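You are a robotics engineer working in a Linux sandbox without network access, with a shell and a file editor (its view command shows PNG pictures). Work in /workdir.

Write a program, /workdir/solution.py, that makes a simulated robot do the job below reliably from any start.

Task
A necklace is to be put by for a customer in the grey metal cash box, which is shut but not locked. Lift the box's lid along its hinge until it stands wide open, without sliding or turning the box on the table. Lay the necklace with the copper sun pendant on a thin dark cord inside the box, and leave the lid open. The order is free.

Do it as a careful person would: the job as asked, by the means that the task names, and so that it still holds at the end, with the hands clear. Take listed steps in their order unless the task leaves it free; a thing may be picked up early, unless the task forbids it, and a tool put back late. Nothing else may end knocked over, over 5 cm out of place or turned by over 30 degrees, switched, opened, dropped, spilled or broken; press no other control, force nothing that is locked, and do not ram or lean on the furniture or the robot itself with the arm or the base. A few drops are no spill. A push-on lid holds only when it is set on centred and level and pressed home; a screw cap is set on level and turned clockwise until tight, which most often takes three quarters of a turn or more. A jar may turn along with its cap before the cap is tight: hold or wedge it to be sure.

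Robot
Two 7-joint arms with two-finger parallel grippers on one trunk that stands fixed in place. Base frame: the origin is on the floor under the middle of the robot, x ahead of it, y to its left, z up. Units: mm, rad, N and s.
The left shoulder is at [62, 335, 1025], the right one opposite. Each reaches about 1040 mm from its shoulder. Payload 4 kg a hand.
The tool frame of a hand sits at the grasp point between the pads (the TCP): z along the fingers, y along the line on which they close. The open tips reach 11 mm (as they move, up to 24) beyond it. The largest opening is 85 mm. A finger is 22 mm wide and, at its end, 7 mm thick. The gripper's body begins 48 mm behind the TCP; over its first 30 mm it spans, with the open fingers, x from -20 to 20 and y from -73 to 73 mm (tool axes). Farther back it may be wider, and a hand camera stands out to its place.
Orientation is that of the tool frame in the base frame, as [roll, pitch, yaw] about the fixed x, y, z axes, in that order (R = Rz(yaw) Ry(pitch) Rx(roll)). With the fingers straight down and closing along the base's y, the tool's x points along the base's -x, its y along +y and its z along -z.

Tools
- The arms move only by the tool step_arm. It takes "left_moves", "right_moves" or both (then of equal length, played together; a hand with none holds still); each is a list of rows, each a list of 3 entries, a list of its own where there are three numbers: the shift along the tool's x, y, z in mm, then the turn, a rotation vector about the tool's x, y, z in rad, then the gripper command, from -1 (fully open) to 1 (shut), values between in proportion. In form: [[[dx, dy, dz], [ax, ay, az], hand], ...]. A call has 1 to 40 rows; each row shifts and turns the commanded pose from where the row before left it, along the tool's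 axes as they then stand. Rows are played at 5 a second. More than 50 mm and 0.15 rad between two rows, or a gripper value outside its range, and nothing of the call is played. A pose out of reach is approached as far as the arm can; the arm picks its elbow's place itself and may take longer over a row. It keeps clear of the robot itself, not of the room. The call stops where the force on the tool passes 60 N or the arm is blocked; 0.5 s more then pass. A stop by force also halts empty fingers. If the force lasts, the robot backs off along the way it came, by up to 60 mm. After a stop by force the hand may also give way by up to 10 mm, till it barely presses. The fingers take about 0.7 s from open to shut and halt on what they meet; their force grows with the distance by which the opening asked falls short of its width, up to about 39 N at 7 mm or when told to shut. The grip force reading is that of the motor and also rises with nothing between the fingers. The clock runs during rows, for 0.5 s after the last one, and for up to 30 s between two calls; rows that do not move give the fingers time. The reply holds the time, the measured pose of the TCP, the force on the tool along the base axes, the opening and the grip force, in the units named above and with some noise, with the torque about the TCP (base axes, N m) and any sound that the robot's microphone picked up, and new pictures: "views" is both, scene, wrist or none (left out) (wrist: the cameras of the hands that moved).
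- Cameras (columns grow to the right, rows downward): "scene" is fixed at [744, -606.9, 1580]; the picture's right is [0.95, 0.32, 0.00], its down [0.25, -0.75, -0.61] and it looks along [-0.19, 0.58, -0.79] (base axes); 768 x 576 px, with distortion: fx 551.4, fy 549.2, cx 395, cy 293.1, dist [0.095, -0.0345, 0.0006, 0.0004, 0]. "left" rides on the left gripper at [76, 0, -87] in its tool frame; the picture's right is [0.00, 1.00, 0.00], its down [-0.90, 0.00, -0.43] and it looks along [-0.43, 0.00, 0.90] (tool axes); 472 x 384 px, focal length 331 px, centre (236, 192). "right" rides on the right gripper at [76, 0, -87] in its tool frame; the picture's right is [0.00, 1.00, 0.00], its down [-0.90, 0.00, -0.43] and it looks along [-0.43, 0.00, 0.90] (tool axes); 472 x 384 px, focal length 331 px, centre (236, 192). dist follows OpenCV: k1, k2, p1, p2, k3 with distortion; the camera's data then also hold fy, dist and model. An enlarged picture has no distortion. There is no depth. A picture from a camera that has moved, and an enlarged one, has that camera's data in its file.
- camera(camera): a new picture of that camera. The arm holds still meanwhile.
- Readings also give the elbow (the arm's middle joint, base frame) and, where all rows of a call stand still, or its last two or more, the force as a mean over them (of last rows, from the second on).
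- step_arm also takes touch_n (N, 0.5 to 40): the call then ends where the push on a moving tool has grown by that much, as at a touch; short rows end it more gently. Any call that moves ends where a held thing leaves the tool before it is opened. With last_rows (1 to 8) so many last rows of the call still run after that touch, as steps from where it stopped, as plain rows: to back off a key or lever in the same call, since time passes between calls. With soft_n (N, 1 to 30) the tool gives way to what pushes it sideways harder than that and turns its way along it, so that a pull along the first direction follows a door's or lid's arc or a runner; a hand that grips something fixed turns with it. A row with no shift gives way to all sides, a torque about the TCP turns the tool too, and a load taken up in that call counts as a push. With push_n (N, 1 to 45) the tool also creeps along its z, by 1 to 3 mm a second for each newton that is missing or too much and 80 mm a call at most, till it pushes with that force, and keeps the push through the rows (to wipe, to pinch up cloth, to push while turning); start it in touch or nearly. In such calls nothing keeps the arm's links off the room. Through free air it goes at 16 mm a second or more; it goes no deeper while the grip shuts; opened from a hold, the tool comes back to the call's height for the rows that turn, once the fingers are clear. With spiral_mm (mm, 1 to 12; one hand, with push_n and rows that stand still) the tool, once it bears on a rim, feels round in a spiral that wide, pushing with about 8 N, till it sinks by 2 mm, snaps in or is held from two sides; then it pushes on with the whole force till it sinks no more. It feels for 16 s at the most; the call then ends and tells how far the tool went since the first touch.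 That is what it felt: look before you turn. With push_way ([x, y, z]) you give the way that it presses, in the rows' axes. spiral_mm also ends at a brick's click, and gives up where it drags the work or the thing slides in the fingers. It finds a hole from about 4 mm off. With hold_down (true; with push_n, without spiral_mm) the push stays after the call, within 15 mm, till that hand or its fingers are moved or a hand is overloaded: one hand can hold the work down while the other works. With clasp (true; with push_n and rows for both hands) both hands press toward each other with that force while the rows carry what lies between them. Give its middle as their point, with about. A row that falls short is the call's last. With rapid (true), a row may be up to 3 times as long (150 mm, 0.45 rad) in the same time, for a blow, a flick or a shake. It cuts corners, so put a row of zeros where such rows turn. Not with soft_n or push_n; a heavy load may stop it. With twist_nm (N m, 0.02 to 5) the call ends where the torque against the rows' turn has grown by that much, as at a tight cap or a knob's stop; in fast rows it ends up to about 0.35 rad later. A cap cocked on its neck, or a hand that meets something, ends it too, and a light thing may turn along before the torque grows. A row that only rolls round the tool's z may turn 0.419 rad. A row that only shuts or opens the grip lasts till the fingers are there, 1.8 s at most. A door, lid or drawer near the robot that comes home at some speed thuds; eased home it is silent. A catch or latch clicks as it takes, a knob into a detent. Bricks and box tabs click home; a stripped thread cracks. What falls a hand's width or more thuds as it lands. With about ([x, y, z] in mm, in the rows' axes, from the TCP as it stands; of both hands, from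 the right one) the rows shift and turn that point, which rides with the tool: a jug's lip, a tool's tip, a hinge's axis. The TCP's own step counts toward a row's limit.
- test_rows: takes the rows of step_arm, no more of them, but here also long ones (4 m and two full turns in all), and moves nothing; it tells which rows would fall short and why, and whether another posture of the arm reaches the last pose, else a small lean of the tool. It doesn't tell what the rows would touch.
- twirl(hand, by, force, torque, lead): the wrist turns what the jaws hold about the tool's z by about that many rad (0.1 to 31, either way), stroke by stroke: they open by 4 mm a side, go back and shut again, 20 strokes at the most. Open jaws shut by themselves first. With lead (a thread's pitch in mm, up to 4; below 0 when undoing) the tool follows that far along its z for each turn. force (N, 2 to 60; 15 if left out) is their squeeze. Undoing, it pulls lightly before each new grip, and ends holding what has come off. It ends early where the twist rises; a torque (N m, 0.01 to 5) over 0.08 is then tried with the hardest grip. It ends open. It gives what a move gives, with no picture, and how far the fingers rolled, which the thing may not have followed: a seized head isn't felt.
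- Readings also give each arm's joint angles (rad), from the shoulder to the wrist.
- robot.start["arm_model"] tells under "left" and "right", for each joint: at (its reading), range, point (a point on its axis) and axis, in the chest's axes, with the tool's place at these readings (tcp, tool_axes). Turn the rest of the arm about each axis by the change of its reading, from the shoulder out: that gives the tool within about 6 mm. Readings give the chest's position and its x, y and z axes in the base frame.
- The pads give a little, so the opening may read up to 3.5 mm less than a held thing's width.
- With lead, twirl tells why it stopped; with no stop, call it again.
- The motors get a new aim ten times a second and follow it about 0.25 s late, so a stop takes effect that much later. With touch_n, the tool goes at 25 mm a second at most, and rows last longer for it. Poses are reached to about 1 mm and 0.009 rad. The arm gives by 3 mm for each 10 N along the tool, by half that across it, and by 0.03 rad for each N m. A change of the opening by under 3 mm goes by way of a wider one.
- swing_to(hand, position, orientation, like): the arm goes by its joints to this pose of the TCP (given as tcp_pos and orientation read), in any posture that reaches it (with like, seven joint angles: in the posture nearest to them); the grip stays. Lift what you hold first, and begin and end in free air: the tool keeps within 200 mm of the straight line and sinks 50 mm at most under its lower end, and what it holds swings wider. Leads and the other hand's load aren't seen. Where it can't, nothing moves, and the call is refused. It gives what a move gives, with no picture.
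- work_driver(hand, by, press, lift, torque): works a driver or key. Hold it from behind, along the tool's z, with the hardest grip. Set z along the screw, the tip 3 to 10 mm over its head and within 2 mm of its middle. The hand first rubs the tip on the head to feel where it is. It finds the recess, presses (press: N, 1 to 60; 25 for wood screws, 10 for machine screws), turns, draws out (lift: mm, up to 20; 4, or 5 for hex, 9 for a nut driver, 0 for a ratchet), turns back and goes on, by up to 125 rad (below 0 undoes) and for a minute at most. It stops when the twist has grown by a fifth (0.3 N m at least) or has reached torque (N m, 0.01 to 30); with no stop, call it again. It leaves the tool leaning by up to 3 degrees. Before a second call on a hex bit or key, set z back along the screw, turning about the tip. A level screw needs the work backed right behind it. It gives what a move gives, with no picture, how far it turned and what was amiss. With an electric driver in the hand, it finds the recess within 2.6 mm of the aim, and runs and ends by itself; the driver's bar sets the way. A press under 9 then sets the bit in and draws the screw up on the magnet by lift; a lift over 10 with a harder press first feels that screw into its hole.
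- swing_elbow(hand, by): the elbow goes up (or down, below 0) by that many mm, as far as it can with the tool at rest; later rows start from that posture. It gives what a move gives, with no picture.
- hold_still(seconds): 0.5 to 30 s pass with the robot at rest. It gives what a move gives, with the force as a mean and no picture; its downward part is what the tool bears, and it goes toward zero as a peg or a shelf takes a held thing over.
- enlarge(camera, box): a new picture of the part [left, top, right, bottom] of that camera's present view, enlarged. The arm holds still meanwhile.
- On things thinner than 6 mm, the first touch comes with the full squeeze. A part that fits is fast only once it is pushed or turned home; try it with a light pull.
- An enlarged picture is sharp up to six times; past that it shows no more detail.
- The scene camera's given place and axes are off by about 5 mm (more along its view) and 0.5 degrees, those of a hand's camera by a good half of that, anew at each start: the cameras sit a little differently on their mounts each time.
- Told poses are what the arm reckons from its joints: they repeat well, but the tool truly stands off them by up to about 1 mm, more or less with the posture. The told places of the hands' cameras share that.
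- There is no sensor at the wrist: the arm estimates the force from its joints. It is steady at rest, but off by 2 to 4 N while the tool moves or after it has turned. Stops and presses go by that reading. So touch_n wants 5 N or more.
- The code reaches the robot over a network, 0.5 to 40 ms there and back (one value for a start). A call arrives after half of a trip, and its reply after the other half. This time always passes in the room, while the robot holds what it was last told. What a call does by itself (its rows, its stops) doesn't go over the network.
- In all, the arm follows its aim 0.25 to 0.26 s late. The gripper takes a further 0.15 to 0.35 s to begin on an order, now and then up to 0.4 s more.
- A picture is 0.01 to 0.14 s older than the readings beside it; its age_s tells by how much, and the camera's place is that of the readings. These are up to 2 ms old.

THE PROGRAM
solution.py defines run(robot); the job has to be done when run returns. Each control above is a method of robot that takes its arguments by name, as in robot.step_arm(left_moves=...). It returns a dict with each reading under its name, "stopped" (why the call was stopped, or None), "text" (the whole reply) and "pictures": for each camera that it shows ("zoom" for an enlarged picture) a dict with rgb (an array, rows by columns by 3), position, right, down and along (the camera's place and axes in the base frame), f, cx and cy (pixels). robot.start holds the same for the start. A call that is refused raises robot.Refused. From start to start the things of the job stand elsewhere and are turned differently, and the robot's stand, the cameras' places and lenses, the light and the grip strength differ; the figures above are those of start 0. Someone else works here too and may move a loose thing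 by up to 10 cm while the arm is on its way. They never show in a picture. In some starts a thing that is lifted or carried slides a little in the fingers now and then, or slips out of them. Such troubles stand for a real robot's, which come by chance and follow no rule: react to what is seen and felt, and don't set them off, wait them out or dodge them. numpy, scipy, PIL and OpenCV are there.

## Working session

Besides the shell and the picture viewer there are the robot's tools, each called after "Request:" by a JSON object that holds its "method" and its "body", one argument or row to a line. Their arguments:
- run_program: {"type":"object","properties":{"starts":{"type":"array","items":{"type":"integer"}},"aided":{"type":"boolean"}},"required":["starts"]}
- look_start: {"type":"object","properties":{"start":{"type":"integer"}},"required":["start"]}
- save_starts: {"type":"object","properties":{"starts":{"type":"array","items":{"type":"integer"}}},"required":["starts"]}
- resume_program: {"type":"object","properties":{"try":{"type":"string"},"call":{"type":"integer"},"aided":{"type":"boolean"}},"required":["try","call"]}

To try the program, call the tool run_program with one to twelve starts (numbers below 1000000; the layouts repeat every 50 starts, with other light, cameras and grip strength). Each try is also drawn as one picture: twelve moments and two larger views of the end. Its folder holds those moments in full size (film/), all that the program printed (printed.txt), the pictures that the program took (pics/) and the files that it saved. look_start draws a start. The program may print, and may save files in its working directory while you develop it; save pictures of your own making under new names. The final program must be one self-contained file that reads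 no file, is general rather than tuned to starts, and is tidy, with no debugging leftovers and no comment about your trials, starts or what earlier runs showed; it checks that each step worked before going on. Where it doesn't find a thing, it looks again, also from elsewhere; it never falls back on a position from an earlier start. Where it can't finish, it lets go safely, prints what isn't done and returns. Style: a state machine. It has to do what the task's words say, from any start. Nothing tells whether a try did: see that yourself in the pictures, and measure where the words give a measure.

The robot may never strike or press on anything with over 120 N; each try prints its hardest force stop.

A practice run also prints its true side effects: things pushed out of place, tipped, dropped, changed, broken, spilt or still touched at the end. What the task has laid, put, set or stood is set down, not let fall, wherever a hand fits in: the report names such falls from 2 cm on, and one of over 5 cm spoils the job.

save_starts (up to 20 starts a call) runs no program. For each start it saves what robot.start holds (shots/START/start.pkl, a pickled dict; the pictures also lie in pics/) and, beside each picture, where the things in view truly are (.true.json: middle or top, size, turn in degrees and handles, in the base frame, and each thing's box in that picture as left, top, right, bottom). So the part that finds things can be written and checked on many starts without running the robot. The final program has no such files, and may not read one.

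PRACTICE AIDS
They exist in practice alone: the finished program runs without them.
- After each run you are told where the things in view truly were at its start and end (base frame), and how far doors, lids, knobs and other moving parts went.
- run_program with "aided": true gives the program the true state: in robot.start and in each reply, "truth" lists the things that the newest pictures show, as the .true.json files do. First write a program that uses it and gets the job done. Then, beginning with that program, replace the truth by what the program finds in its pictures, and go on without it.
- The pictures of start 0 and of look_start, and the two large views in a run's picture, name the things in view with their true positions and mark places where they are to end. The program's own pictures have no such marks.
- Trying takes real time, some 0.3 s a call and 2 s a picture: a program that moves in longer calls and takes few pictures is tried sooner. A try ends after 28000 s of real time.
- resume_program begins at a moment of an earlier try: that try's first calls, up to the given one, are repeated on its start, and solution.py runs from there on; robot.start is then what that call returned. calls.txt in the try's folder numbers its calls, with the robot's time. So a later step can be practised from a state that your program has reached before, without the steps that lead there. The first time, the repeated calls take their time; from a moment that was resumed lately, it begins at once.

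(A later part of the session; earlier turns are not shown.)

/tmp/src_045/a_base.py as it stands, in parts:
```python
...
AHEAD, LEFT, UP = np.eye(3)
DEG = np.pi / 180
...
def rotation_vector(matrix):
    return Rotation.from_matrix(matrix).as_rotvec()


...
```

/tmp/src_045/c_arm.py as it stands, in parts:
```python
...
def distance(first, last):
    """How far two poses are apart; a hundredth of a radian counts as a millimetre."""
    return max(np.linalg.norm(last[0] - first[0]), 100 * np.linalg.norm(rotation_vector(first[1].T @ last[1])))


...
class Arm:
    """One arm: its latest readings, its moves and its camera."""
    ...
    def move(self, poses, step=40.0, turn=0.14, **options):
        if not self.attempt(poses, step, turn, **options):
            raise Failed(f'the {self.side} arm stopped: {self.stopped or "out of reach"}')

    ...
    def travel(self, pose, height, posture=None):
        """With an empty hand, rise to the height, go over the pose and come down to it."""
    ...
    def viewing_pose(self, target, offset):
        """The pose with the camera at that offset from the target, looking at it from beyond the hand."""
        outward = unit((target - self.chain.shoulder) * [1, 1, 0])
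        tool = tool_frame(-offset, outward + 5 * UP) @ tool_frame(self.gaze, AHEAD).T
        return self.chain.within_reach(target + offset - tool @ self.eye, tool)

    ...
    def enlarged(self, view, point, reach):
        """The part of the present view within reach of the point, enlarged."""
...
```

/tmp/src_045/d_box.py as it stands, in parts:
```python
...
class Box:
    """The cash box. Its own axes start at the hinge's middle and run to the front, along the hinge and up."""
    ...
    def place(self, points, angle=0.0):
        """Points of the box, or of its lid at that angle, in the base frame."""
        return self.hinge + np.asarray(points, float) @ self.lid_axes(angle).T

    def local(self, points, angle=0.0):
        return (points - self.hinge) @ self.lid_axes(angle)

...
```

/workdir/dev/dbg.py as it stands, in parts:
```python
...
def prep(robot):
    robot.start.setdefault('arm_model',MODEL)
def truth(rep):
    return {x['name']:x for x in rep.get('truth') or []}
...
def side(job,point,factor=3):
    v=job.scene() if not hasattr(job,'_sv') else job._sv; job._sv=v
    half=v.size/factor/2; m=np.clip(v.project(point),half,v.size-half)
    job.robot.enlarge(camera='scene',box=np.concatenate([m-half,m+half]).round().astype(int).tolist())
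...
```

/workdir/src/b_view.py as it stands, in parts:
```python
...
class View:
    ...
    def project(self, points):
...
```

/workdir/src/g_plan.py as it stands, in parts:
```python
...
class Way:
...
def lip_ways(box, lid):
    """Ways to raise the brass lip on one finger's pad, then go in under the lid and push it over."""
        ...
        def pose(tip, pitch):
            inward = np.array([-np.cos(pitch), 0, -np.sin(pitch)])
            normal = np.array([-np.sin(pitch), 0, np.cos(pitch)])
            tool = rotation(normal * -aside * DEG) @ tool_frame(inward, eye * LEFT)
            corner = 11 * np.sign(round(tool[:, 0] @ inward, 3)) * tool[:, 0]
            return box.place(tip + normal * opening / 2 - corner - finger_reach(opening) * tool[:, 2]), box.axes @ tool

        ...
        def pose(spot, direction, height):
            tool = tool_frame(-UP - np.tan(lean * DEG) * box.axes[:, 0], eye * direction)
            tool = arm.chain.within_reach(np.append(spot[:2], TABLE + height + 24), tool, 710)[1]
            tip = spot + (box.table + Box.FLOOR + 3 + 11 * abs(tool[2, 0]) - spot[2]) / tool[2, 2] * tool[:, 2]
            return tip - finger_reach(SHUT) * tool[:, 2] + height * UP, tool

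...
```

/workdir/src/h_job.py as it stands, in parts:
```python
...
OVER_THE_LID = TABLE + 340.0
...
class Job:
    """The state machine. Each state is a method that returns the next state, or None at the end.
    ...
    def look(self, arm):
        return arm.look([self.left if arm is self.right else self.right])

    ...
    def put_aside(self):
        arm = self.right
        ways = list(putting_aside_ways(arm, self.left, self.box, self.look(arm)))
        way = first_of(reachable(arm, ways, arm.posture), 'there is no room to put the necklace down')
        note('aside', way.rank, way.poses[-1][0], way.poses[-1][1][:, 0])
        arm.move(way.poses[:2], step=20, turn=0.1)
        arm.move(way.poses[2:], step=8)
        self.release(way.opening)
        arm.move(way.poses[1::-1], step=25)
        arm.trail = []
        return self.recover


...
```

```bash
cd /workdir && cat dev/dbg.py dev/build.sh dev/x5.py; ls runs | tail -15; cat runs/055_start60007/printed.txt | head -30; head -40 runs/055_start60007/calls.txt | cut -c1-220
```

```text
# ---- dev only
np.set_printoptions(suppress=True,precision=1,linewidth=170)
MODEL={'left': {'at': [0.3276, 0.37874, -0.35849, 1.18351, 0.12985, 1.60047, 2.48099], 'range': [[-3.05433, 3.05433], [-2.19911, 2.19911], [-3.05433, 3.05433], [0.03491, 2.53073], [-3.05433, 3.05433], [-2.04204, 2.04204], [-3.05433, 3.05433]], 'point': [[60.0, 330.0, -128.4], [61.7, 335.1, 0.0], [137.4, 316.1, 195.5], [207.2, 286.1, 391.8], [368.1, 153.6, 398.9], [451.7, 88.7, 402.1], [451.7, 88.4, 234.6]], 'axis': [[0.0, 0.0, -1.0], [0.3217, 0.9468, 0.0], [0.3502, -0.119, 0.9291], [0.6099, 0.7818, -0.1297], [0.7905, -0.6117, 0.0303], [0.6119, 0.7909, -0.0003], [0.0003, -0.0005, -1.0]], 'tcp': [451.7, 88.4, 92.6], 'tool_axes': [[-1.0, -0.0021, -0.0003],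 [-0.0021, 1.0, -0.0006], [0.0003, -0.0005, -1.0]]}, 'right': {'at': [0.49794, 0.40771, 0.93427, 1.52175, -0.33074, 1.37864, -2.68135], 'range': [[-3.05433, 3.05433], [-2.19911, 2.19911], [-3.05433, 3.05433], [0.03491, 2.53073], [-3.05433, 3.05433], [-2.04204, 2.04204], [-3.05433, 3.05433]], 'point': [[60.0, -330.0, -128.4], [62.6, -334.7, 0.0], [138.9, -300.5, 193.1], [214.5, -255.0, 384.2], [400.2, -340.3, 342.5], [493.4, -386.4, 322.3], [493.6, -386.3, 154.9]], 'axis': [[0.0, 0.0, 1.0], [-0.4777, 0.8785, 0.0], [-0.3484, -0.1894, -0.918], [0.3646, 0.8749, -0.3189], [-0.8796, 0.436, 0.1905], [0.4441, 0.896, -0.0002], [-0.0003, 0.0003, 1.0]], 'tcp': [493.6, -386.3, 12.8], 'tool_axes': [[-1.0, -0.0001, -0.0003], [-0.0001, 1.0, -0.0003], [0.0003, -0.0003, -1.0]]}}
def prep(robot):
    robot.start.setdefault('arm_model',MODEL)
def truth(rep):
    return {x['name']:x for x in rep.get('truth') or []}
def say(tag,*arms):
    print(tag,*[f'| {a.side[0]} p{a.pose[0]} e{a.pose[0]-a.aim[0]} w{a.opening} gf{a.squeeze} q{a.posture} {(a.stopped or "")[24:60]}' for a in arms])
def side(job,point,factor=3):
    v=job.scene() if not hasattr(job,'_sv') else job._sv; job._sv=v
    half=v.size/factor/2; m=np.clip(v.project(point),half,v.size-half)
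    job.robot.enlarge(camera='scene',box=np.concatenate([m-half,m+half]).round().astype(int).tolist())
def profile(job,name):
    L,R=job.left,job.right
    c=R.pose[0]+R.pose[1]@CRADLE; a=unit(R.pose[1][:,0]*[1,1,0]); v=job.look(L)
    S,H=np.meshgrid(np.arange(-160,160,.8),np.arange(40,-160,-.8))
    im=np.ascontiguousarray(sample(v.rgb,v.project(c+S[...,None]*a+H[...,None]*UP)).astype(np.uint8))
    for s in range(-160,160,20):
        for h in range(-160,40,20): cv2.circle(im,(int((s+160)/.8),int((40-h)/.8)),2 if s%100==0 and h%100==0 else 0,(0,255,255),-1)
    cv2.imwrite(f'o{name}.png',im[...,::-1])
def note(*a):
    print('  ',*[x if isinstance(x,str) else np.round(np.asarray(x,float),2 if np.abs(x).max()<10 else 1).tolist() for x in a if np.size(x)])
cd /workdir; cat src/*.py dev/dbg.py "$@" > solution.py; python3 -m py_compile solution.py
class Faulty(Job):
    def carry(self):
        if self.visits[self.carry]==1:
            super().carry(); raise Failed('injected')
        return super().carry()
def run(robot):
    prep(robot); j=Faulty(robot); j.box=Box(662.2,-299.6,749.6,179*DEG); j.lid=100*DEG; j.visits[j.pinch_cord]=1; j.run()
053_start126
054_start228
054_start229
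055_start10000
055_start100027
055_start110010
055_start20001
055_start30003
055_start3017
055_start40004
055_start50005
055_start60007
055_start70008
055_start80011
055_start90025
   box [740.1, -660.0, 750.0, 3.1] 0.0 0.25
   box [756.1, -295.0, 750.7, 3.4] 0.0 0.85
   near lip 1.45 0.51 0.88 0.07
   box [766.8, -291.6, 748.7, 3.4] 100.0 0.87
   necklace 2.43 2.53 [746.8, 225.3, 751.5]
   again 2.5 [746.5, 224.0, 751.5] -1.0
   touch [-0.07, 0.06, 5.87]
   lifted 2.8
   lifted 2.8
   over 0.91 100.0 0.87
   hang [0.49, 0.43, 0.43] [-95.0, 0.0, -60.0]
   box [766.7, -291.8, 748.9, 3.4] 100.0 0.87
   inside 0.47 32.0 0.83 -2.0 2.16
1 0.1 s camera
2 0.2 s camera
3 0.4 s camera
4 0.6 s camera
5 2.2 s step_arm
6 10.0 s swing_to
7 10.7 s step_arm
8 11.6 s step_arm
9 12.5 s step_arm
10 12.6 s test_rows
11 17.3 s step_arm
12 18.2 s step_arm
13 18.2 s camera
14 20.0 s step_arm
15 20.1 s test_rows
16 21.8 s step_arm
17 22.7 s step_arm
18 22.7 s camera
19 30.4 s swing_to
20 31.6 s step_arm
21 33.0 s step_arm
22 33.0 s camera
23 33.1 s test_rows
24 35.6 s step_arm
25 39.1 s step_arm
26 45.7 s step_arm
27 46.4 s step_arm
28 47.6 s step_arm
29 54.9 s swing_to
30 55.6 s step_arm
31 56.4 s step_arm
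32 56.4 s camera
33 57.4 s step_arm
34 57.4 s camera
35 59.6 s enlarge
36 60.7 s test_rows
37 62.5 s step_arm
38 63.6 s step_arm
39 63.6 s test_rows
40 66.4 s step_arm
```

```bash
cd /workdir && sed -i 's/putting_aside_ways(arm, self.left, self.box, self.look(arm))/putting_aside_ways(arm, self.box, self.look(arm))/' src/h_job.py && cat runs/055_start110010/printed.txt; head -30 runs/055_start110010/calls.txt | tr '\n' ';'; ls runs/055_start60007 runs/055_start60007/film; cat > dev/x5.py <<'E'
class T(Job):
    def lift_lip(self):
        arm, poses = self.right, self.way.poses
        def where(tag):
            r=self.robot.camera(camera='scene'); t=truth(r)
            b=[v for k,v in t.items() if 'cash' in k.lower()]
            print(tag, np.round(self.box.local(arm.pose[0]),1), 'F',np.round(np.array(r['right_force'])@self.box.axes,1), [(np.round(x['centre'],1).tolist(),x.get('turn_deg',x.get('turn'))) for x in b if 'centre' in x][:2])
            return b
        print(where('start'), self.box.values, self.box.facing/DEG)
        arm.move(poses[1:2], step=15, touch_n=10); where('p1')
        for k in range(2,len(poses)):
            arm.move(poses[k:k+1], step=4 if k<8 else 12); where(f'p{k}')
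            if k in (2,3,7,12,18,24,31): side(self,self.box.middle+70*UP,3)
        return None
def run(robot):
    prep(robot); T(robot).run()
E
sh dev/build.sh dev/x5.py
```

```text
   box [696.9, -290.1, 751.2, 3.5] 0.0 0.91
   near lip 1.45 0.84 1.04 0.33
   box [706.1, -286.2, 749.0, 3.6] 100.0 0.86
   necklace 1.69 2.43 [696.6, 223.7, 751.5]
   again 2.27 [696.5, 224.5, 751.5] -1.0
   touch [0.21, 0.41, 6.37]
   lifted 2.8
   lifted 2.5
   over 1.25 100.0 0.83
   hang [0.43, 0.42, 0.42] [-95.0, 0.0, -55.0]
   box [706.0, -286.6, 749.2, 3.6] 100.0 0.85
   inside 0.57 35.0 0.86 -2.0 3.6
1 0.0 s camera;2 0.2 s camera;3 0.3 s camera;4 0.5 s camera;5 1.3 s test_rows;6 6.4 s step_arm;7 7.1 s step_arm;8 7.8 s step_arm;9 16.4 s swing_to;10 17.1 s step_arm;11 17.9 s step_arm;12 17.9 s camera;13 25.8 s swing_to;14 27.0 s step_arm;15 28.3 s step_arm;16 28.3 s camera;17 28.4 s test_rows;18 30.9 s step_arm;19 34.4 s step_arm;20 40.9 s step_arm;21 41.6 s step_arm;22 43.0 s step_arm;23 51.5 s swing_to;24 52.2 s step_arm;25 52.9 s step_arm;26 52.9 s camera;27 54.2 s step_arm;28 54.2 s camera;29 56.1 s enlarge;30 56.8 s test_rows;runs/055_start60007:
calls.txt
film
film.png
pics
printed.txt
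solution.py

runs/055_start60007/film:
00_0s.png
01_10s.png
02_23s.png
03_36s.png
04_55s.png
05_66s.png
06_72s.png
07_84s.png
08_99s.png
09_114s.png
10_135s.png
11_152s.png
```

Request:
{"method": "run_program", "body": {
  "starts": [60007],
  "aided": true
}}

```text
start 60007: the program crashed; ended at 33 s after 24 calls; force stops 0; side effects: none; picture: runs/056_start60007/film.png
truly, at the start (base frame, mm): lid of the cash box middle [753.0, -295.0, 828.0], turned to -0.0 degrees (shut 0.0, open 100.0); copper sun necklace middle [791.0, 234.0, 753.0], turned -90.0 degrees; cash box middle [750.0, -296.0, 777.0], turned -75.0 degrees; cash box key middle [687.0, -321.0, 785.0], turned to 90.0 degrees (shut 0.0, open 90.0); green stone pendant middle [681.0, 85.0, 759.0], turned -90.0 degrees; drop charm middle [677.0, 63.0, 756.0], turned -90.0 degrees; turquoise shell pendant middle [680.0, 32.0, 757.0], turned -90.0 degrees; dolphin charm middle [686.0, 53.0, 756.0], turned -90.0 degrees; shell charm middle [702.0, 48.0, 756.0], turned -90.0 degrees; copper bangle middle [697.0, 150.0, 756.0], turned -90.0 degrees; linen liner middle [702.0, 50.0, 753.0], turned -90.0 degrees; malachite sun pendant middle [685.0, -22.0, 758.0], turned -90.0 degrees; seahorse charm middle [709.0, 58.0, 758.0], turned -90.0 degrees; linen liner middle [702.0, 152.0, 754.0], turned -90.0 degrees; lapis pendant middle [722.0, 82.0, 758.0], turned -90.0 degrees; copper sun charm middle [716.0, 35.0, 758.0], turned -90.0 degrees
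truly, at the end (base frame, mm): lid of the cash box middle [753.0, -295.0, 828.0], turned to -0.0 degrees (shut 0.0, open 100.0); copper sun necklace middle [791.0, 234.0, 753.0], turned -90.0 degrees; cash box middle [750.0, -296.0, 777.0], turned -75.0 degrees; cash box key middle [687.0, -321.0, 785.0], turned to 90.0 degrees (shut 0.0, open 90.0); lapis sun pendant middle [685.0, -77.0, 758.0], turned -90.0 degrees; fluted hoop earring middle [686.0, 360.0, 751.0], turned -90.0 degrees; beaded ring earring middle [683.0, 305.0, 752.0], turned -90.0 degrees; rose quartz earring middle [743.0, 355.0, 754.0], turned -90.0 degrees; wire heart earring middle [733.0, 303.0, 752.0], turned -90.0 degrees; fluted hoop earring middle [688.0, 391.0, 751.0], turned -90.0 degrees; beaded ring earring middle [684.0, 278.0, 752.0], turned -90.0 degrees; turquoise wrapped pendant middle [922.0, -423.0, 754.0], turned -90.0 degrees; jewellery brush middle [940.0, -340.0, 767.0], turned -90.0 degrees; rose quartz earring middle [736.0, 408.0, 754.0], turned -90.0 degrees; wire heart earring middle [734.0, 268.0, 753.0], turned -90.0 degrees; linen liner middle [702.0, -52.0, 754.0], turned -90.0 degrees
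truly, parts that move: lid of the cash box turns from 0 (shut) to 100 (open) degrees: -0 at the start, -0 to -0 on the way, -0 at the end; cash box key turns from 0 (shut) to 90 (open) degrees: 90 at the start, 90 to 90 on the way, 90 at the end
   box [739.6, -660.0, 750.0, 3.1] 0.0 0.25
   box [755.9, -295.5, 751.2, 3.4] 0.0 0.92
   near lip 1.45 0.56 1.04 0.19
Traceback (most recent call last):
  File "solution.py", line 1412, in run
    prep(robot); T(robot).run()
                 ~~~~~~~~~~~~^^
  File "solution.py", line 1098, in run
    state = state()
  File "solution.py", line 1405, in lift_lip
    print(where('start'), self.box.values, self.box.facing/DEG)
          ~~~~~^^^^^^^^^
  File "solution.py", line 1403, in where
    print(tag, np.round(self.box.local(arm.pose[0]),1), 'F',np.round(np.array(r['right_force'])@self.box.axes,1), [(np.round(x['centre'],1).tolist(),x.get('turn_deg',x.get('turn'))) for x in b if 'centre' in x][:2])
                                                                              ~^^^^^^^^^^^^^^^
KeyError: 'right_force'
```

```bash
cd /workdir && cat > dev/x5.py <<'E'
_read=Arm.read
def read(self,reply):
    self.reply=reply; _read(self,reply)
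Arm.read=read
class T(Job):
    def lift_lip(self):
        arm, poses = self.right, self.way.poses
        def where(tag):
            r=self.robot.camera(camera='right'); t=truth(r)
            b=[v for k,v in t.items() if k in('cash box','lid of the cash box')]
            print(tag, np.round(self.box.local(arm.pose[0]),1), 'F',np.round(np.array(arm.reply['right_force'])@self.box.axes,1), np.round(t['cash box']['centre'],1) if 'cash box' in t else None, [v for k,v in t.get('lid of the cash box',{}).items() if isinstance(v,(int,float))])
            return b
        print(where('start'), self.box.values, self.box.facing/DEG)
        arm.move(poses[1:2], step=15, touch_n=10); where('p1')
        for k in range(2,len(poses)):
            arm.move(poses[k:k+1], step=4 if k<8 else 12); where(f'p{k}')
            if k in (2,3,7,12,18,24,31): side(self,self.box.middle+70*UP,3)
        return None
def run(robot):
    prep(robot); T(robot).run()
E
sh dev/build.sh dev/x5.py
```

```text
(no output)
```

Request:
{"method": "resume_program", "body": {
  "try": "056_start60007",
  "call": 17,
  "aided": true
}}

```text
start 60007: the program ran to its end; ended at 76 s after 93 calls; force stops 0; side effects: none; picture: runs/057_start60007/film.png
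truly, at the start (base frame, mm): lid of the cash box middle [753.0, -295.0, 828.0], turned to -0.0 degrees (shut 0.0, open 100.0); copper sun necklace middle [791.0, 234.0, 753.0], turned -90.0 degrees; cash box middle [750.0, -296.0, 777.0], turned -75.0 degrees; cash box key middle [687.0, -321.0, 785.0], turned to 90.0 degrees (shut 0.0, open 90.0); green stone pendant middle [681.0, 85.0, 759.0], turned -90.0 degrees; drop charm middle [677.0, 63.0, 756.0], turned -90.0 degrees; turquoise shell pendant middle [680.0, 32.0, 757.0], turned -90.0 degrees; dolphin charm middle [686.0, 53.0, 756.0], turned -90.0 degrees; shell charm middle [702.0, 48.0, 756.0], turned -90.0 degrees; copper bangle middle [697.0, 150.0, 756.0], turned -90.0 degrees; linen liner middle [702.0, 50.0, 753.0], turned -90.0 degrees; malachite sun pendant middle [685.0, -22.0, 758.0], turned -90.0 degrees; seahorse charm middle [709.0, 58.0, 758.0], turned -90.0 degrees; linen liner middle [702.0, 152.0, 754.0], turned -90.0 degrees; lapis pendant middle [722.0, 82.0, 758.0], turned -90.0 degrees; copper sun charm middle [716.0, 35.0, 758.0], turned -90.0 degrees
truly, at the end (base frame, mm): lid of the cash box middle [862.0, -265.0, 878.0], turned to 100.0 degrees (shut 0.0, open 100.0); copper sun necklace middle [791.0, 234.0, 753.0], turned -90.0 degrees; cash box middle [750.0, -296.0, 777.0], turned -75.0 degrees; cash box key middle [687.0, -321.0, 785.0], turned to 90.0 degrees (shut 0.0, open 90.0); jewellery brush middle [940.0, -340.0, 767.0], turned -90.0 degrees; turquoise wrapped pendant middle [922.0, -423.0, 754.0], turned -90.0 degrees; fluted hoop earring middle [686.0, 360.0, 751.0], turned -90.0 degrees; beaded ring earring middle [683.0, 305.0, 752.0], turned -90.0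 degrees; rose quartz earring middle [743.0, 355.0, 754.0], turned -90.0 degrees; wire heart earring middle [733.0, 303.0, 752.0], turned -90.0 degrees; beaded ring earring middle [684.0, 278.0, 752.0], turned -90.0 degrees; polish tin lid middle [1028.0, -335.0, 771.0], turned -90.0 degrees; fluted hoop earring middle [688.0, 391.0, 751.0], turned -90.0 degrees; wire heart earring middle [734.0, 268.0, 753.0], turned -90.0 degrees; rose quartz earring middle [736.0, 408.0, 754.0], turned -90.0 degrees; metal polish tin middle [1028.0, -335.0, 761.0], turned -90.0 degrees
truly, parts that move: lid of the cash box turns from 0 (shut) to 100 (open) degrees: -0 at the start, -0 to 100 on the way, 100 at the end; cash box key turns from 0 (shut) to 90 (open) degrees: 90 at the start, 90 to 90 on the way, 90 at the end; start key of the ultrasonic cleaner slides from 0 (shut) to 2 (open) mm: -0 at the start, -0 to -0 on the way, -0 at the end
ntre': [750.0, -296.0, 777.0], 'size': [250.0, 159.0, 55.0], 'yaw': -75.0, 'tilt': 0, 'foot_top_z': [750.0, 805.0]}] [ 754.7 -294.9  751.6    3.4] 195.04306788310254
p1 [170.8  17.   30.7] F [-1.7  0.2 -1. ] [ 750. -296.  777.] [-0.0]
p2 [155.3  17.1  31.1] F [ 0.2 -0.7 -0.9] [ 750. -296.  777.] [-0.0]
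p3 [155.8  16.9  34.8] F [-0.6  0.8 -4.6] [ 750. -296.  777.] [0.0]
p4 [155.1  18.6  41.3] F [ 1.2 -2.4 -3.2] [ 750. -296.  777.] [2.5]
p5 [154.5  18.8  45.2] F [ 1.7  0.2 -3.8] [ 750. -296.  777.] [3.8]
p6 [154.2  18.6  51.1] F [ 2.2  0.4 -4.4] [ 750. -296.  777.] [6.0]
p7 [151.8  18.5  56.8] F [ 3.2  1.4 -4.1] [ 750. -296.  777.] [8.4]
p8 [148.4  18.4  62.3] F [ 3.3  1.5 -4.4] [ 750. -296.  777.] [10.9]
p9 [143.8  18.8  70.3] F [ 2.2 -1.8 -3.4] [ 750. -296.  777.] [14.4]
p10 [138.8  18.9  78.8] F [ 1.7  0.2 -4.4] [ 750. -296.  777.] [18.0]
p11 [133.4  18.1  87.5] F [ 1.8  0.9 -3. ] [ 750. -296.  777.] [21.8]
p12 [127.8  18.2  93.6] F [ 2.9  0.1 -3.8] [ 750. -296.  777.] [24.8]
p13 [121.8  18.2 100.6] F [ 2.4 -1.  -3.2] [ 750. -296.  777.] [28.3]
p14 [114.5  18.6 109.4] F [ 2.9  0.7 -3.9] [ 750. -296.  777.] [32.4]
p15 [107.1  19.  115.9] F [ 3.4 -2.1 -3.2] [ 750. -296.  777.] [36.0]
p16 [ 97.1  19.3 120.5] F [ 2.8  0.4 -1.7] [ 750. -296.  777.] [39.8]
p17 [ 86.9  19.2 123.9] F [ 1.7  1.8 -2.2] [ 750. -296.  777.] [43.3]
p18 [ 79.5  19.2 130.2] F [ 2.4  1.  -3.2] [ 750. -296.  777.] [47.1]
p19 [ 71.5  19.3 136.6] F [ 0.9 -0.5 -3.3] [ 750. -296.  777.] [51.1]
p20 [ 63.3  18.7 142.4] F [ 0.9  1.5 -2.7] [ 750. -296.  777.] [54.9]
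p21 [ 55.5  19.4 146.7] F [ 0.6 -0.3 -0.8] [ 750. -296.  777.] [58.8]
p22 [ 45.9  18.4 152.3] F [ 0.8  1.1 -1.4] [ 750. -296.  777.] [62.7]
p23 [ 37.2  19.  156. ] F [ 0.3  0.  -1.9] [ 750. -296.  777.] [66.3]
p24 [ 27.9  19.5 159.8] F [ 1.1  0.4 -2.6] [ 750. -296.  777.] [70.3]
p25 [ 18.8  19.  163.1] F [-1.2 -0.2 -1.3] [ 750. -296.  777.] [74.1]
p26 [  9.1  18.8 165. ] F [ 0.4 -0.3 -0.8] [ 750. -296.  777.] [77.9]
p27 [ -0.9  19.2 166.9] F [ 0.5 -0.9 -1. ] [ 750. -296.  777.] [81.8]
p28 [-10.2  18.4 168.1] F [ 1.   0.  -1.2] [ 750. -296.  777.] [85.4]
p29 [-20.7  19.2 168.1] F [ 1.2  1.  -2.2] [ 750. -296.  777.] [91.0]
p30 [-30.1  19.4 168.6] F [ 0.2  0.3 -2.1] [ 750. -296.  777.] [100.0]
p31 [-40.6  19.8 167.7] F [ 0.1  0.6 -1.8] [ 750. -296.  777.] [100.0]
p32 [ 12.2  32.4 203.7] F [-1.1 -0.  -1.4] [ 750. -296.  777.] [100.0]
Not done: the lid was not seen standing wide open.
Not done: the necklace was not seen lying in the box.
```

```bash
cd /workdir && cat > dev/x7.py <<'E'
def run(robot):
    s=robot.start
    print(s['right_tcp_pos'],s['right_orientation'],s['right_force'],s.get('heard'),s['stopped'], s['right_joint angles'])
    print(s['text'][:600])
    robot.enlarge(camera='scene',box=[380,150,680,375])
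E
sh dev/build.sh dev/x7.py
```

```text
(no output)
```

Request:
{"method": "resume_program", "body": {
  "try": "055_start60007",
  "call": 25
}}

```text
start 60007: the program ran to its end; ended at 39 s after 1 calls; force stops 0; side effects: cash box lid is still touched; picture: runs/058_start60007/film.png
truly, at the start (base frame, mm): lid of the cash box middle [753.0, -295.0, 828.0], turned to -0.0 degrees (shut 0.0, open 100.0); copper sun necklace middle [791.0, 234.0, 753.0], turned -90.0 degrees; cash box middle [750.0, -296.0, 777.0], turned -75.0 degrees; cash box key middle [687.0, -321.0, 785.0], turned to 90.0 degrees (shut 0.0, open 90.0); green stone pendant middle [681.0, 85.0, 759.0], turned -90.0 degrees; drop charm middle [677.0, 63.0, 756.0], turned -90.0 degrees; turquoise shell pendant middle [680.0, 32.0, 757.0], turned -90.0 degrees; dolphin charm middle [686.0, 53.0, 756.0], turned -90.0 degrees; shell charm middle [702.0, 48.0, 756.0], turned -90.0 degrees; copper bangle middle [697.0, 150.0, 756.0], turned -90.0 degrees; linen liner middle [702.0, 50.0, 753.0], turned -90.0 degrees; malachite sun pendant middle [685.0, -22.0, 758.0], turned -90.0 degrees; seahorse charm middle [709.0, 58.0, 758.0], turned -90.0 degrees; linen liner middle [702.0, 152.0, 754.0], turned -90.0 degrees; lapis pendant middle [722.0, 82.0, 758.0], turned -90.0 degrees; copper sun charm middle [716.0, 35.0, 758.0], turned -90.0 degrees
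truly, at the end (base frame, mm): lid of the cash box middle [756.0, -294.0, 838.0], turned to 7.5 degrees (shut 0.0, open 100.0); copper sun necklace middle [791.0, 234.0, 753.0], turned -90.0 degrees; cash box middle [750.0, -296.0, 777.0], turned -75.0 degrees; cash box key middle [687.0, -321.0, 785.0], turned to 90.0 degrees (shut 0.0, open 90.0); jewellery brush middle [940.0, -340.0, 767.0], turned -90.0 degrees; lapis sun pendant middle [685.0, -77.0, 758.0], turned -90.0 degrees; turquoise wrapped pendant middle [922.0, -423.0, 754.0], turned -90.0 degrees; linen liner middle [702.0, -52.0, 754.0], turned -90.0 degrees; garnet sun pendant middle [725.0, -50.0, 758.0], turned -90.0 degrees; fluted hoop earring middle [686.0, 360.0, 751.0], turned -90.0 degrees; beaded ring earring middle [683.0, 305.0, 752.0], turned -90.0 degrees; rose quartz earring middle [743.0, 355.0, 754.0], turned -90.0 degrees; wire heart earring middle [733.0, 303.0, 752.0], turned -90.0 degrees; fluted hoop earring middle [688.0, 391.0, 751.0], turned -90.0 degrees; beaded ring earring middle [684.0, 278.0, 752.0], turned -90.0 degrees; rose quartz earring middle [736.0, 408.0, 754.0], turned -90.0 degrees
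truly, parts that move: lid of the cash box turns from 0 (shut) to 100 (open) degrees: -0 at the start, -0 to 7.5 on the way, 7.5 at the end; cash box key turns from 0 (shut) to 90 (open) degrees: 90 at the start, 90 to 90 on the way, 90 at the end
[686.9, -331.2, 859.9] [2.079, -0.133, 2.063] [-2.5, -2.7, -1.3] None None [-0.38, 0.846, -0.037, 1.941, 1.129, -0.859, 1.068]
time: 39.1
left_tcp_pos: [690.1, 335.8, 1058.3]
left_orientation: [-3.14, -0.447, -0.002]
left_force: [-1.5, 3.3, -2.2]
left_torque: [-0.53, -0.65, -0.55]
left_opening: 85.2
left_grasp_force: 0.1
left_joint angles: [-0.003, 0.464, 0.017, 1.311, -0.019, 0.92, 0.026]
left_elbow: [248.0, 336.1, 1401.0]
right_tcp_pos: [686.9, -331.2, 859.9]
right_orientation: [2.079, -0.133, 2.063]
right_force: [-2.5, -2.7, -1.3]
right_torque: [-0.01, 0.34, 0.2]
right_opening: 61.2
right_grasp_force: 1.6
right_joint angles: [-0.38, 0.846, -0.037, 1.941, 1.129, -0.859, 1.068]
right_elbow: [350.0, -451.9, 1304.1]
ri
```

Request:
{"method": "resume_program", "body": {
  "try": "055_start60007",
  "call": 26
}}

```text
start 60007: the program ran to its end; ended at 46 s after 1 calls; force stops 0; side effects: none; picture: runs/059_start60007/film.png
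truly, at the start (base frame, mm): lid of the cash box middle [753.0, -295.0, 828.0], turned to -0.0 degrees (shut 0.0, open 100.0); copper sun necklace middle [791.0, 234.0, 753.0], turned -90.0 degrees; cash box middle [750.0, -296.0, 777.0], turned -75.0 degrees; cash box key middle [687.0, -321.0, 785.0], turned to 90.0 degrees (shut 0.0, open 90.0); green stone pendant middle [681.0, 85.0, 759.0], turned -90.0 degrees; drop charm middle [677.0, 63.0, 756.0], turned -90.0 degrees; turquoise shell pendant middle [680.0, 32.0, 757.0], turned -90.0 degrees; dolphin charm middle [686.0, 53.0, 756.0], turned -90.0 degrees; shell charm middle [702.0, 48.0, 756.0], turned -90.0 degrees; copper bangle middle [697.0, 150.0, 756.0], turned -90.0 degrees; linen liner middle [702.0, 50.0, 753.0], turned -90.0 degrees; malachite sun pendant middle [685.0, -22.0, 758.0], turned -90.0 degrees; seahorse charm middle [709.0, 58.0, 758.0], turned -90.0 degrees; linen liner middle [702.0, 152.0, 754.0], turned -90.0 degrees; lapis pendant middle [722.0, 82.0, 758.0], turned -90.0 degrees; copper sun charm middle [716.0, 35.0, 758.0], turned -90.0 degrees
truly, at the end (base frame, mm): lid of the cash box middle [870.0, -262.0, 878.0], turned to 100.0 degrees (shut 0.0, open 100.0); copper sun necklace middle [791.0, 234.0, 753.0], turned -90.0 degrees; cash box middle [759.0, -294.0, 777.0], turned -74.0 degrees; cash box key middle [696.0, -320.0, 785.0], turned to 90.0 degrees (shut 0.0, open 90.0); jewellery brush middle [940.0, -340.0, 767.0], turned -90.0 degrees; turquoise wrapped pendant middle [922.0, -423.0, 754.0], turned -90.0 degrees; fluted hoop earring middle [686.0, 360.0, 751.0], turned -90.0 degrees; beaded ring earring middle [683.0, 305.0, 752.0], turned -90.0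 degrees; rose quartz earring middle [743.0, 355.0, 754.0], turned -90.0 degrees; polish tin lid middle [1028.0, -335.0, 771.0], turned -90.0 degrees; wire heart earring middle [733.0, 303.0, 752.0], turned -90.0 degrees; fluted hoop earring middle [688.0, 391.0, 751.0], turned -90.0 degrees; beaded ring earring middle [684.0, 278.0, 752.0], turned -90.0 degrees; rose quartz earring middle [736.0, 408.0, 754.0], turned -90.0 degrees; wire heart earring middle [734.0, 268.0, 753.0], turned -90.0 degrees; metal polish tin middle [1028.0, -335.0, 761.0], turned -90.0 degrees
truly, parts that move: lid of the cash box turns from 0 (shut) to 100 (open) degrees: -0 at the start, -0 to 100 on the way, 100 at the end; cash box key turns from 0 (shut) to 90 (open) degrees: 90 at the start, 90 to 90 on the way, 90 at the end
[825.9, -307.1, 1009.2] [2.384, -0.197, 2.016] [0.5, -0.8, 0.3] None None [-0.065, 0.801, 0.26, 1.065, 2.169, -0.944, -0.546]
time: 45.7
left_tcp_pos: [690.0, 335.8, 1058.3]
left_orientation: [-3.14, -0.447, -0.002]
left_force: [-1.1, 3.1, -1.6]
left_torque: [-0.28, -0.54, -0.52]
left_opening: 85.2
left_grasp_force: 0.1
left_joint angles: [-0.003, 0.464, 0.017, 1.311, -0.019, 0.92, 0.026]
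left_elbow: [248.0, 336.1, 1401.0]
right_tcp_pos: [825.9, -307.1, 1009.2]
right_orientation: [2.384, -0.197, 2.016]
right_force: [0.5, -0.8, 0.3]
right_torque: [0.08, 0.1, 0.15]
right_opening: 60.4
right_grasp_force: 0.1
right_joint angles: [-0.065, 0.801, 0.26, 1.065, 2.169, -0.944, -0.546]
right_elbow: [362.0, -354.9, 1316.1]
righ
```

```bash
cd /workdir && cat > dev/x5.py <<'E'
_read=Arm.read
def read(self,reply):
    self.reply=reply; _read(self,reply)
Arm.read=read
def run(robot):
    prep(robot); j=Job(robot); arm=j.right
    j.box=Box(756.1,-295.0,750.7,195.05*DEG)
    ways=list(lip_ways(j.box,0.0))
    way=min(ways,key=lambda w:distance(w.poses[7],arm.pose)); poses=way.poses
    print(way.rank, distance(poses[7],arm.pose), (arm.pose[0]-poses[7][0])@j.box.axes, rotation_vector(arm.pose[1]@poses[7][1].T)@j.box.axes/DEG)
    arm.aim=poses[7]; arm.width=60
    def where(tag):
        r=robot.camera(camera='right'); t=truth(r)
        print(tag, np.round(j.box.local(arm.pose[0]),1), np.round((arm.pose[0]-arm.aim[0])@j.box.axes,1),'F',np.round(np.array(arm.reply['right_force'])@j.box.axes,1), np.round(t['cash box']['centre'],1) if 'cash box' in t else None, [v for k,v in t.get('lid of the cash box',{}).items() if isinstance(v,(int,float))], arm.opening)
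    for k in range(8,22,2):
        arm.move(poses[k:k+2], step=12); arm.aim=poses[k+1]; where(f'p{k+1}')
        if k<13: side(j,arm.pose[0]-25*UP,6)
E
sh dev/build.sh dev/x5.py
```

```text
(no output)
```

Request:
{"method": "resume_program", "body": {
  "try": "055_start60007",
  "call": 25,
  "aided": true
}}

```text
start 60007: the program ran to its end; ended at 46 s after 20 calls; force stops 0; side effects: cash box lid is still touched; picture: runs/060_start60007/film.png
truly, at the start (base frame, mm): lid of the cash box middle [753.0, -295.0, 828.0], turned to -0.0 degrees (shut 0.0, open 100.0); copper sun necklace middle [791.0, 234.0, 753.0], turned -90.0 degrees; cash box middle [750.0, -296.0, 777.0], turned -75.0 degrees; cash box key middle [687.0, -321.0, 785.0], turned to 90.0 degrees (shut 0.0, open 90.0); green stone pendant middle [681.0, 85.0, 759.0], turned -90.0 degrees; drop charm middle [677.0, 63.0, 756.0], turned -90.0 degrees; turquoise shell pendant middle [680.0, 32.0, 757.0], turned -90.0 degrees; dolphin charm middle [686.0, 53.0, 756.0], turned -90.0 degrees; shell charm middle [702.0, 48.0, 756.0], turned -90.0 degrees; copper bangle middle [697.0, 150.0, 756.0], turned -90.0 degrees; linen liner middle [702.0, 50.0, 753.0], turned -90.0 degrees; malachite sun pendant middle [685.0, -22.0, 758.0], turned -90.0 degrees; seahorse charm middle [709.0, 58.0, 758.0], turned -90.0 degrees; linen liner middle [702.0, 152.0, 754.0], turned -90.0 degrees; lapis pendant middle [722.0, 82.0, 758.0], turned -90.0 degrees; copper sun charm middle [716.0, 35.0, 758.0], turned -90.0 degrees
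truly, at the end (base frame, mm): lid of the cash box middle [813.0, -279.0, 882.0], turned to 56.4 degrees (shut 0.0, open 100.0); copper sun necklace middle [791.0, 234.0, 753.0], turned -90.0 degrees; open cash box top [763.0, -293.0, 753.0], turned -74.0 degrees; cash box middle [758.0, -295.0, 777.0], turned -74.0 degrees; jewellery brush middle [940.0, -340.0, 767.0], turned -90.0 degrees; turquoise wrapped pendant middle [922.0, -423.0, 754.0], turned -90.0 degrees; polish tin lid middle [1028.0, -335.0, 771.0], turned -90.0 degrees; fluted hoop earring middle [686.0, 360.0, 751.0], turned -90.0 degrees; beaded ring earring middle [683.0, 305.0, 752.0], turned -90.0 degrees; rose quartz earring middle [743.0, 355.0, 754.0], turned -90.0 degrees; wire heart earring middle [733.0, 303.0, 752.0], turned -90.0 degrees; fluted hoop earring middle [688.0, 391.0, 751.0], turned -90.0 degrees; beaded ring earring middle [684.0, 278.0, 752.0], turned -90.0 degrees; metal polish tin middle [1028.0, -335.0, 761.0], turned -90.0 degrees; lapis sun pendant middle [685.0, -77.0, 758.0], turned -90.0 degrees; rose quartz earring middle [736.0, 408.0, 754.0], turned -90.0 degrees
truly, parts that move: lid of the cash box turns from 0 (shut) to 100 (open) degrees: -0 at the start, -0 to 56.4 on the way, 56.4 at the end; cash box key turns from 0 (shut) to 90 (open) degrees: 90 at the start, 90 to 90 on the way, 90 at the end
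1.45 1.8865604694580431 [ 0.6 -1.3 -1.3] [-0.2 -0.   0.1]
p9 [143.5  17.2  68.4] [-0.5 -1.1 -0.5] F [ 1.7  0.7 -2.5] [ 750. -296.  777.] [13.7] 60.8
p11 [133.3  17.4  84.7] [-0.1 -0.8 -0.9] F [-0.1  0.3 -1.3] [ 750. -296.  777.] [20.8] 60.8
p13 [121.1  16.8 101.4] [-0.4 -1.5 -0.4] F [ 1.6 -0.1 -1. ] [ 750. -296.  777.] [28.5] 60.8
p15 [107.8  17.5 116.4] [ 1.  -0.7  0.7] F [ 5.4 -0.9  1.9] [ 751. -296.  777.] [35.7] 61.2
p17 [ 88.6  19.1 126.7] [1.4 0.8 2.1] F [7.8 0.9 3.1] [ 758. -295.  777.] [41.5] 61.2
p19 [ 71.7  18.3 136.2] [ 0.4  0.1 -0.4] F [ 1.5  3.  -0.1] [ 758. -295.  777.] [48.7] 60.4
p21 [ 55.2  17.3 147.5] [ 0.1 -1.  -0.2] F [0.  2.5 1.3] [ 758. -295.  777.] [56.4] 60.4
```

```bash
cd /workdir && cat > dev/x7.py <<'E'
def run(robot):
    prep(robot); j=Job(robot); arm=j.right
    j.box=Box(764.0,-292.6,750,196*DEG)
    p=j.box.place([145,0,0],100*DEG)
    for off in ([170,0,90],[130,-110,90],[60,0,190]):
        arm.travel(arm.viewing_pose(p,j.box.axes@off),OVER_THE_LID)
        v=arm.enlarged(arm.look(),p,45)
        im=np.ascontiguousarray(v.rgb.astype(np.uint8))
        for x in range(120,161,10):
            for y in range(-50,51,10):
                q=v.project(j.box.place([x,y,0],100*DEG)); cv2.circle(im,(int(q[0]),int(q[1])),2 if (x==150 and y==0) else 1,(255,0,0),-1)
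        cv2.imwrite(f'o{off[0]}.png',im[...,::-1])
E
sh dev/build.sh dev/x7.py; grep -n -i -B2 -A12 'def brass' src/e_seebox.py
```

```text
118-
119-
120:def brass_evidence(view, box):
121-    """How well the brass key, lip and hinges of the shut box show where this pose has them."""
122-    yellow = view.log[..., 1] - view.log[..., 2] - 0.5 * np.abs(view.log[..., 0] - view.log[..., 1] - 0.1)
123-    parts = [([(r, a, -16) for r in (170, 174, 178) for a in (-4, 0, 4)], 24, 1.0),
124-             ([(155, a, 5) for a in range(-24, 25, 6)], 62, 0.6)]
125-    parts += [([(-1, side * 66 + a, 0) for a in range(-12, 13, 3)], 40, 0.3) for side in (-1, 1)]
126-    total = 0.0
127-    for points, aside, weight in parts:
128-        rows = [box.place(points + LEFT * shift) for shift in (0, -aside, aside)]
129-        seen = np.all([in_sight(view, box, 0, row) for row in rows], 0)
130-        here, left, right = (sample(yellow, view.project(row)) for row in rows)
131-        total += weight * np.mean(seen * (np.clip((here - np.maximum(left, right)) / 0.15, 0, 1) - 0.3))
132-    return total
```

Request:
{"method": "resume_program", "body": {
  "try": "055_start60007",
  "call": 32
}}

```text
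start 60007: the program ran to its end; ended at 83 s after 19 calls; force stops 0; side effects: none; picture: runs/061_start60007/film.png
truly, at the start (base frame, mm): lid of the cash box middle [753.0, -295.0, 828.0], turned to -0.0 degrees (shut 0.0, open 100.0); copper sun necklace middle [791.0, 234.0, 753.0], turned -90.0 degrees; cash box middle [750.0, -296.0, 777.0], turned -75.0 degrees; cash box key middle [687.0, -321.0, 785.0], turned to 90.0 degrees (shut 0.0, open 90.0); green stone pendant middle [681.0, 85.0, 759.0], turned -90.0 degrees; drop charm middle [677.0, 63.0, 756.0], turned -90.0 degrees; turquoise shell pendant middle [680.0, 32.0, 757.0], turned -90.0 degrees; dolphin charm middle [686.0, 53.0, 756.0], turned -90.0 degrees; shell charm middle [702.0, 48.0, 756.0], turned -90.0 degrees; copper bangle middle [697.0, 150.0, 756.0], turned -90.0 degrees; linen liner middle [702.0, 50.0, 753.0], turned -90.0 degrees; malachite sun pendant middle [685.0, -22.0, 758.0], turned -90.0 degrees; seahorse charm middle [709.0, 58.0, 758.0], turned -90.0 degrees; linen liner middle [702.0, 152.0, 754.0], turned -90.0 degrees; lapis pendant middle [722.0, 82.0, 758.0], turned -90.0 degrees; copper sun charm middle [716.0, 35.0, 758.0], turned -90.0 degrees
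truly, at the end (base frame, mm): lid of the cash box middle [870.0, -262.0, 878.0], turned to 100.0 degrees (shut 0.0, open 100.0); copper sun necklace middle [791.0, 234.0, 753.0], turned -90.0 degrees; open cash box top [763.0, -293.0, 753.0], turned -74.0 degrees; cash box middle [759.0, -294.0, 777.0], turned -74.0 degrees; cash box key middle [696.0, -320.0, 785.0], turned to 90.0 degrees (shut 0.0, open 90.0); jewellery brush middle [940.0, -340.0, 767.0], turned -90.0 degrees; fluted hoop earring middle [686.0, 360.0, 751.0], turned -90.0 degrees; beaded ring earring middle [683.0, 305.0, 752.0], turned -90.0 degrees; rose quartz earring middle [743.0, 355.0, 754.0], turned -90.0 degrees; wire heart earring middle [733.0, 303.0, 752.0], turned -90.0 degrees; fluted hoop earring middle [688.0, 391.0, 751.0], turned -90.0 degrees; beaded ring earring middle [684.0, 278.0, 752.0], turned -90.0 degrees; rose quartz earring middle [736.0, 408.0, 754.0], turned -90.0 degrees; wire heart earring middle [734.0, 268.0, 753.0], turned -90.0 degrees; large hoop earring middle [792.0, 337.0, 751.0], turned -90.0 degrees; large hoop earring middle [790.0, 313.0, 751.0], turned -90.0 degrees
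truly, parts that move: lid of the cash box turns from 0 (shut) to 100 (open) degrees: -0 at the start, -0 to 100 on the way, 100 at the end; cash box key turns from 0 (shut) to 90 (open) degrees: 90 at the start, 90 to 90 on the way, 90 at the end
```

```bash
cd /workdir/runs/061_start60007 && python3 -c "
import cv2,numpy as np
ims=[cv2.imread(f'o{k}.png') for k in (170,130,60)]
print([i.shape for i in ims])
cv2.imwrite('/tmp/m.png',np.hstack([cv2.resize(i,(620,504)) for i in ims]))"
```

```text
[(384, 472, 3), (384, 472, 3), (384, 472, 3)]
```

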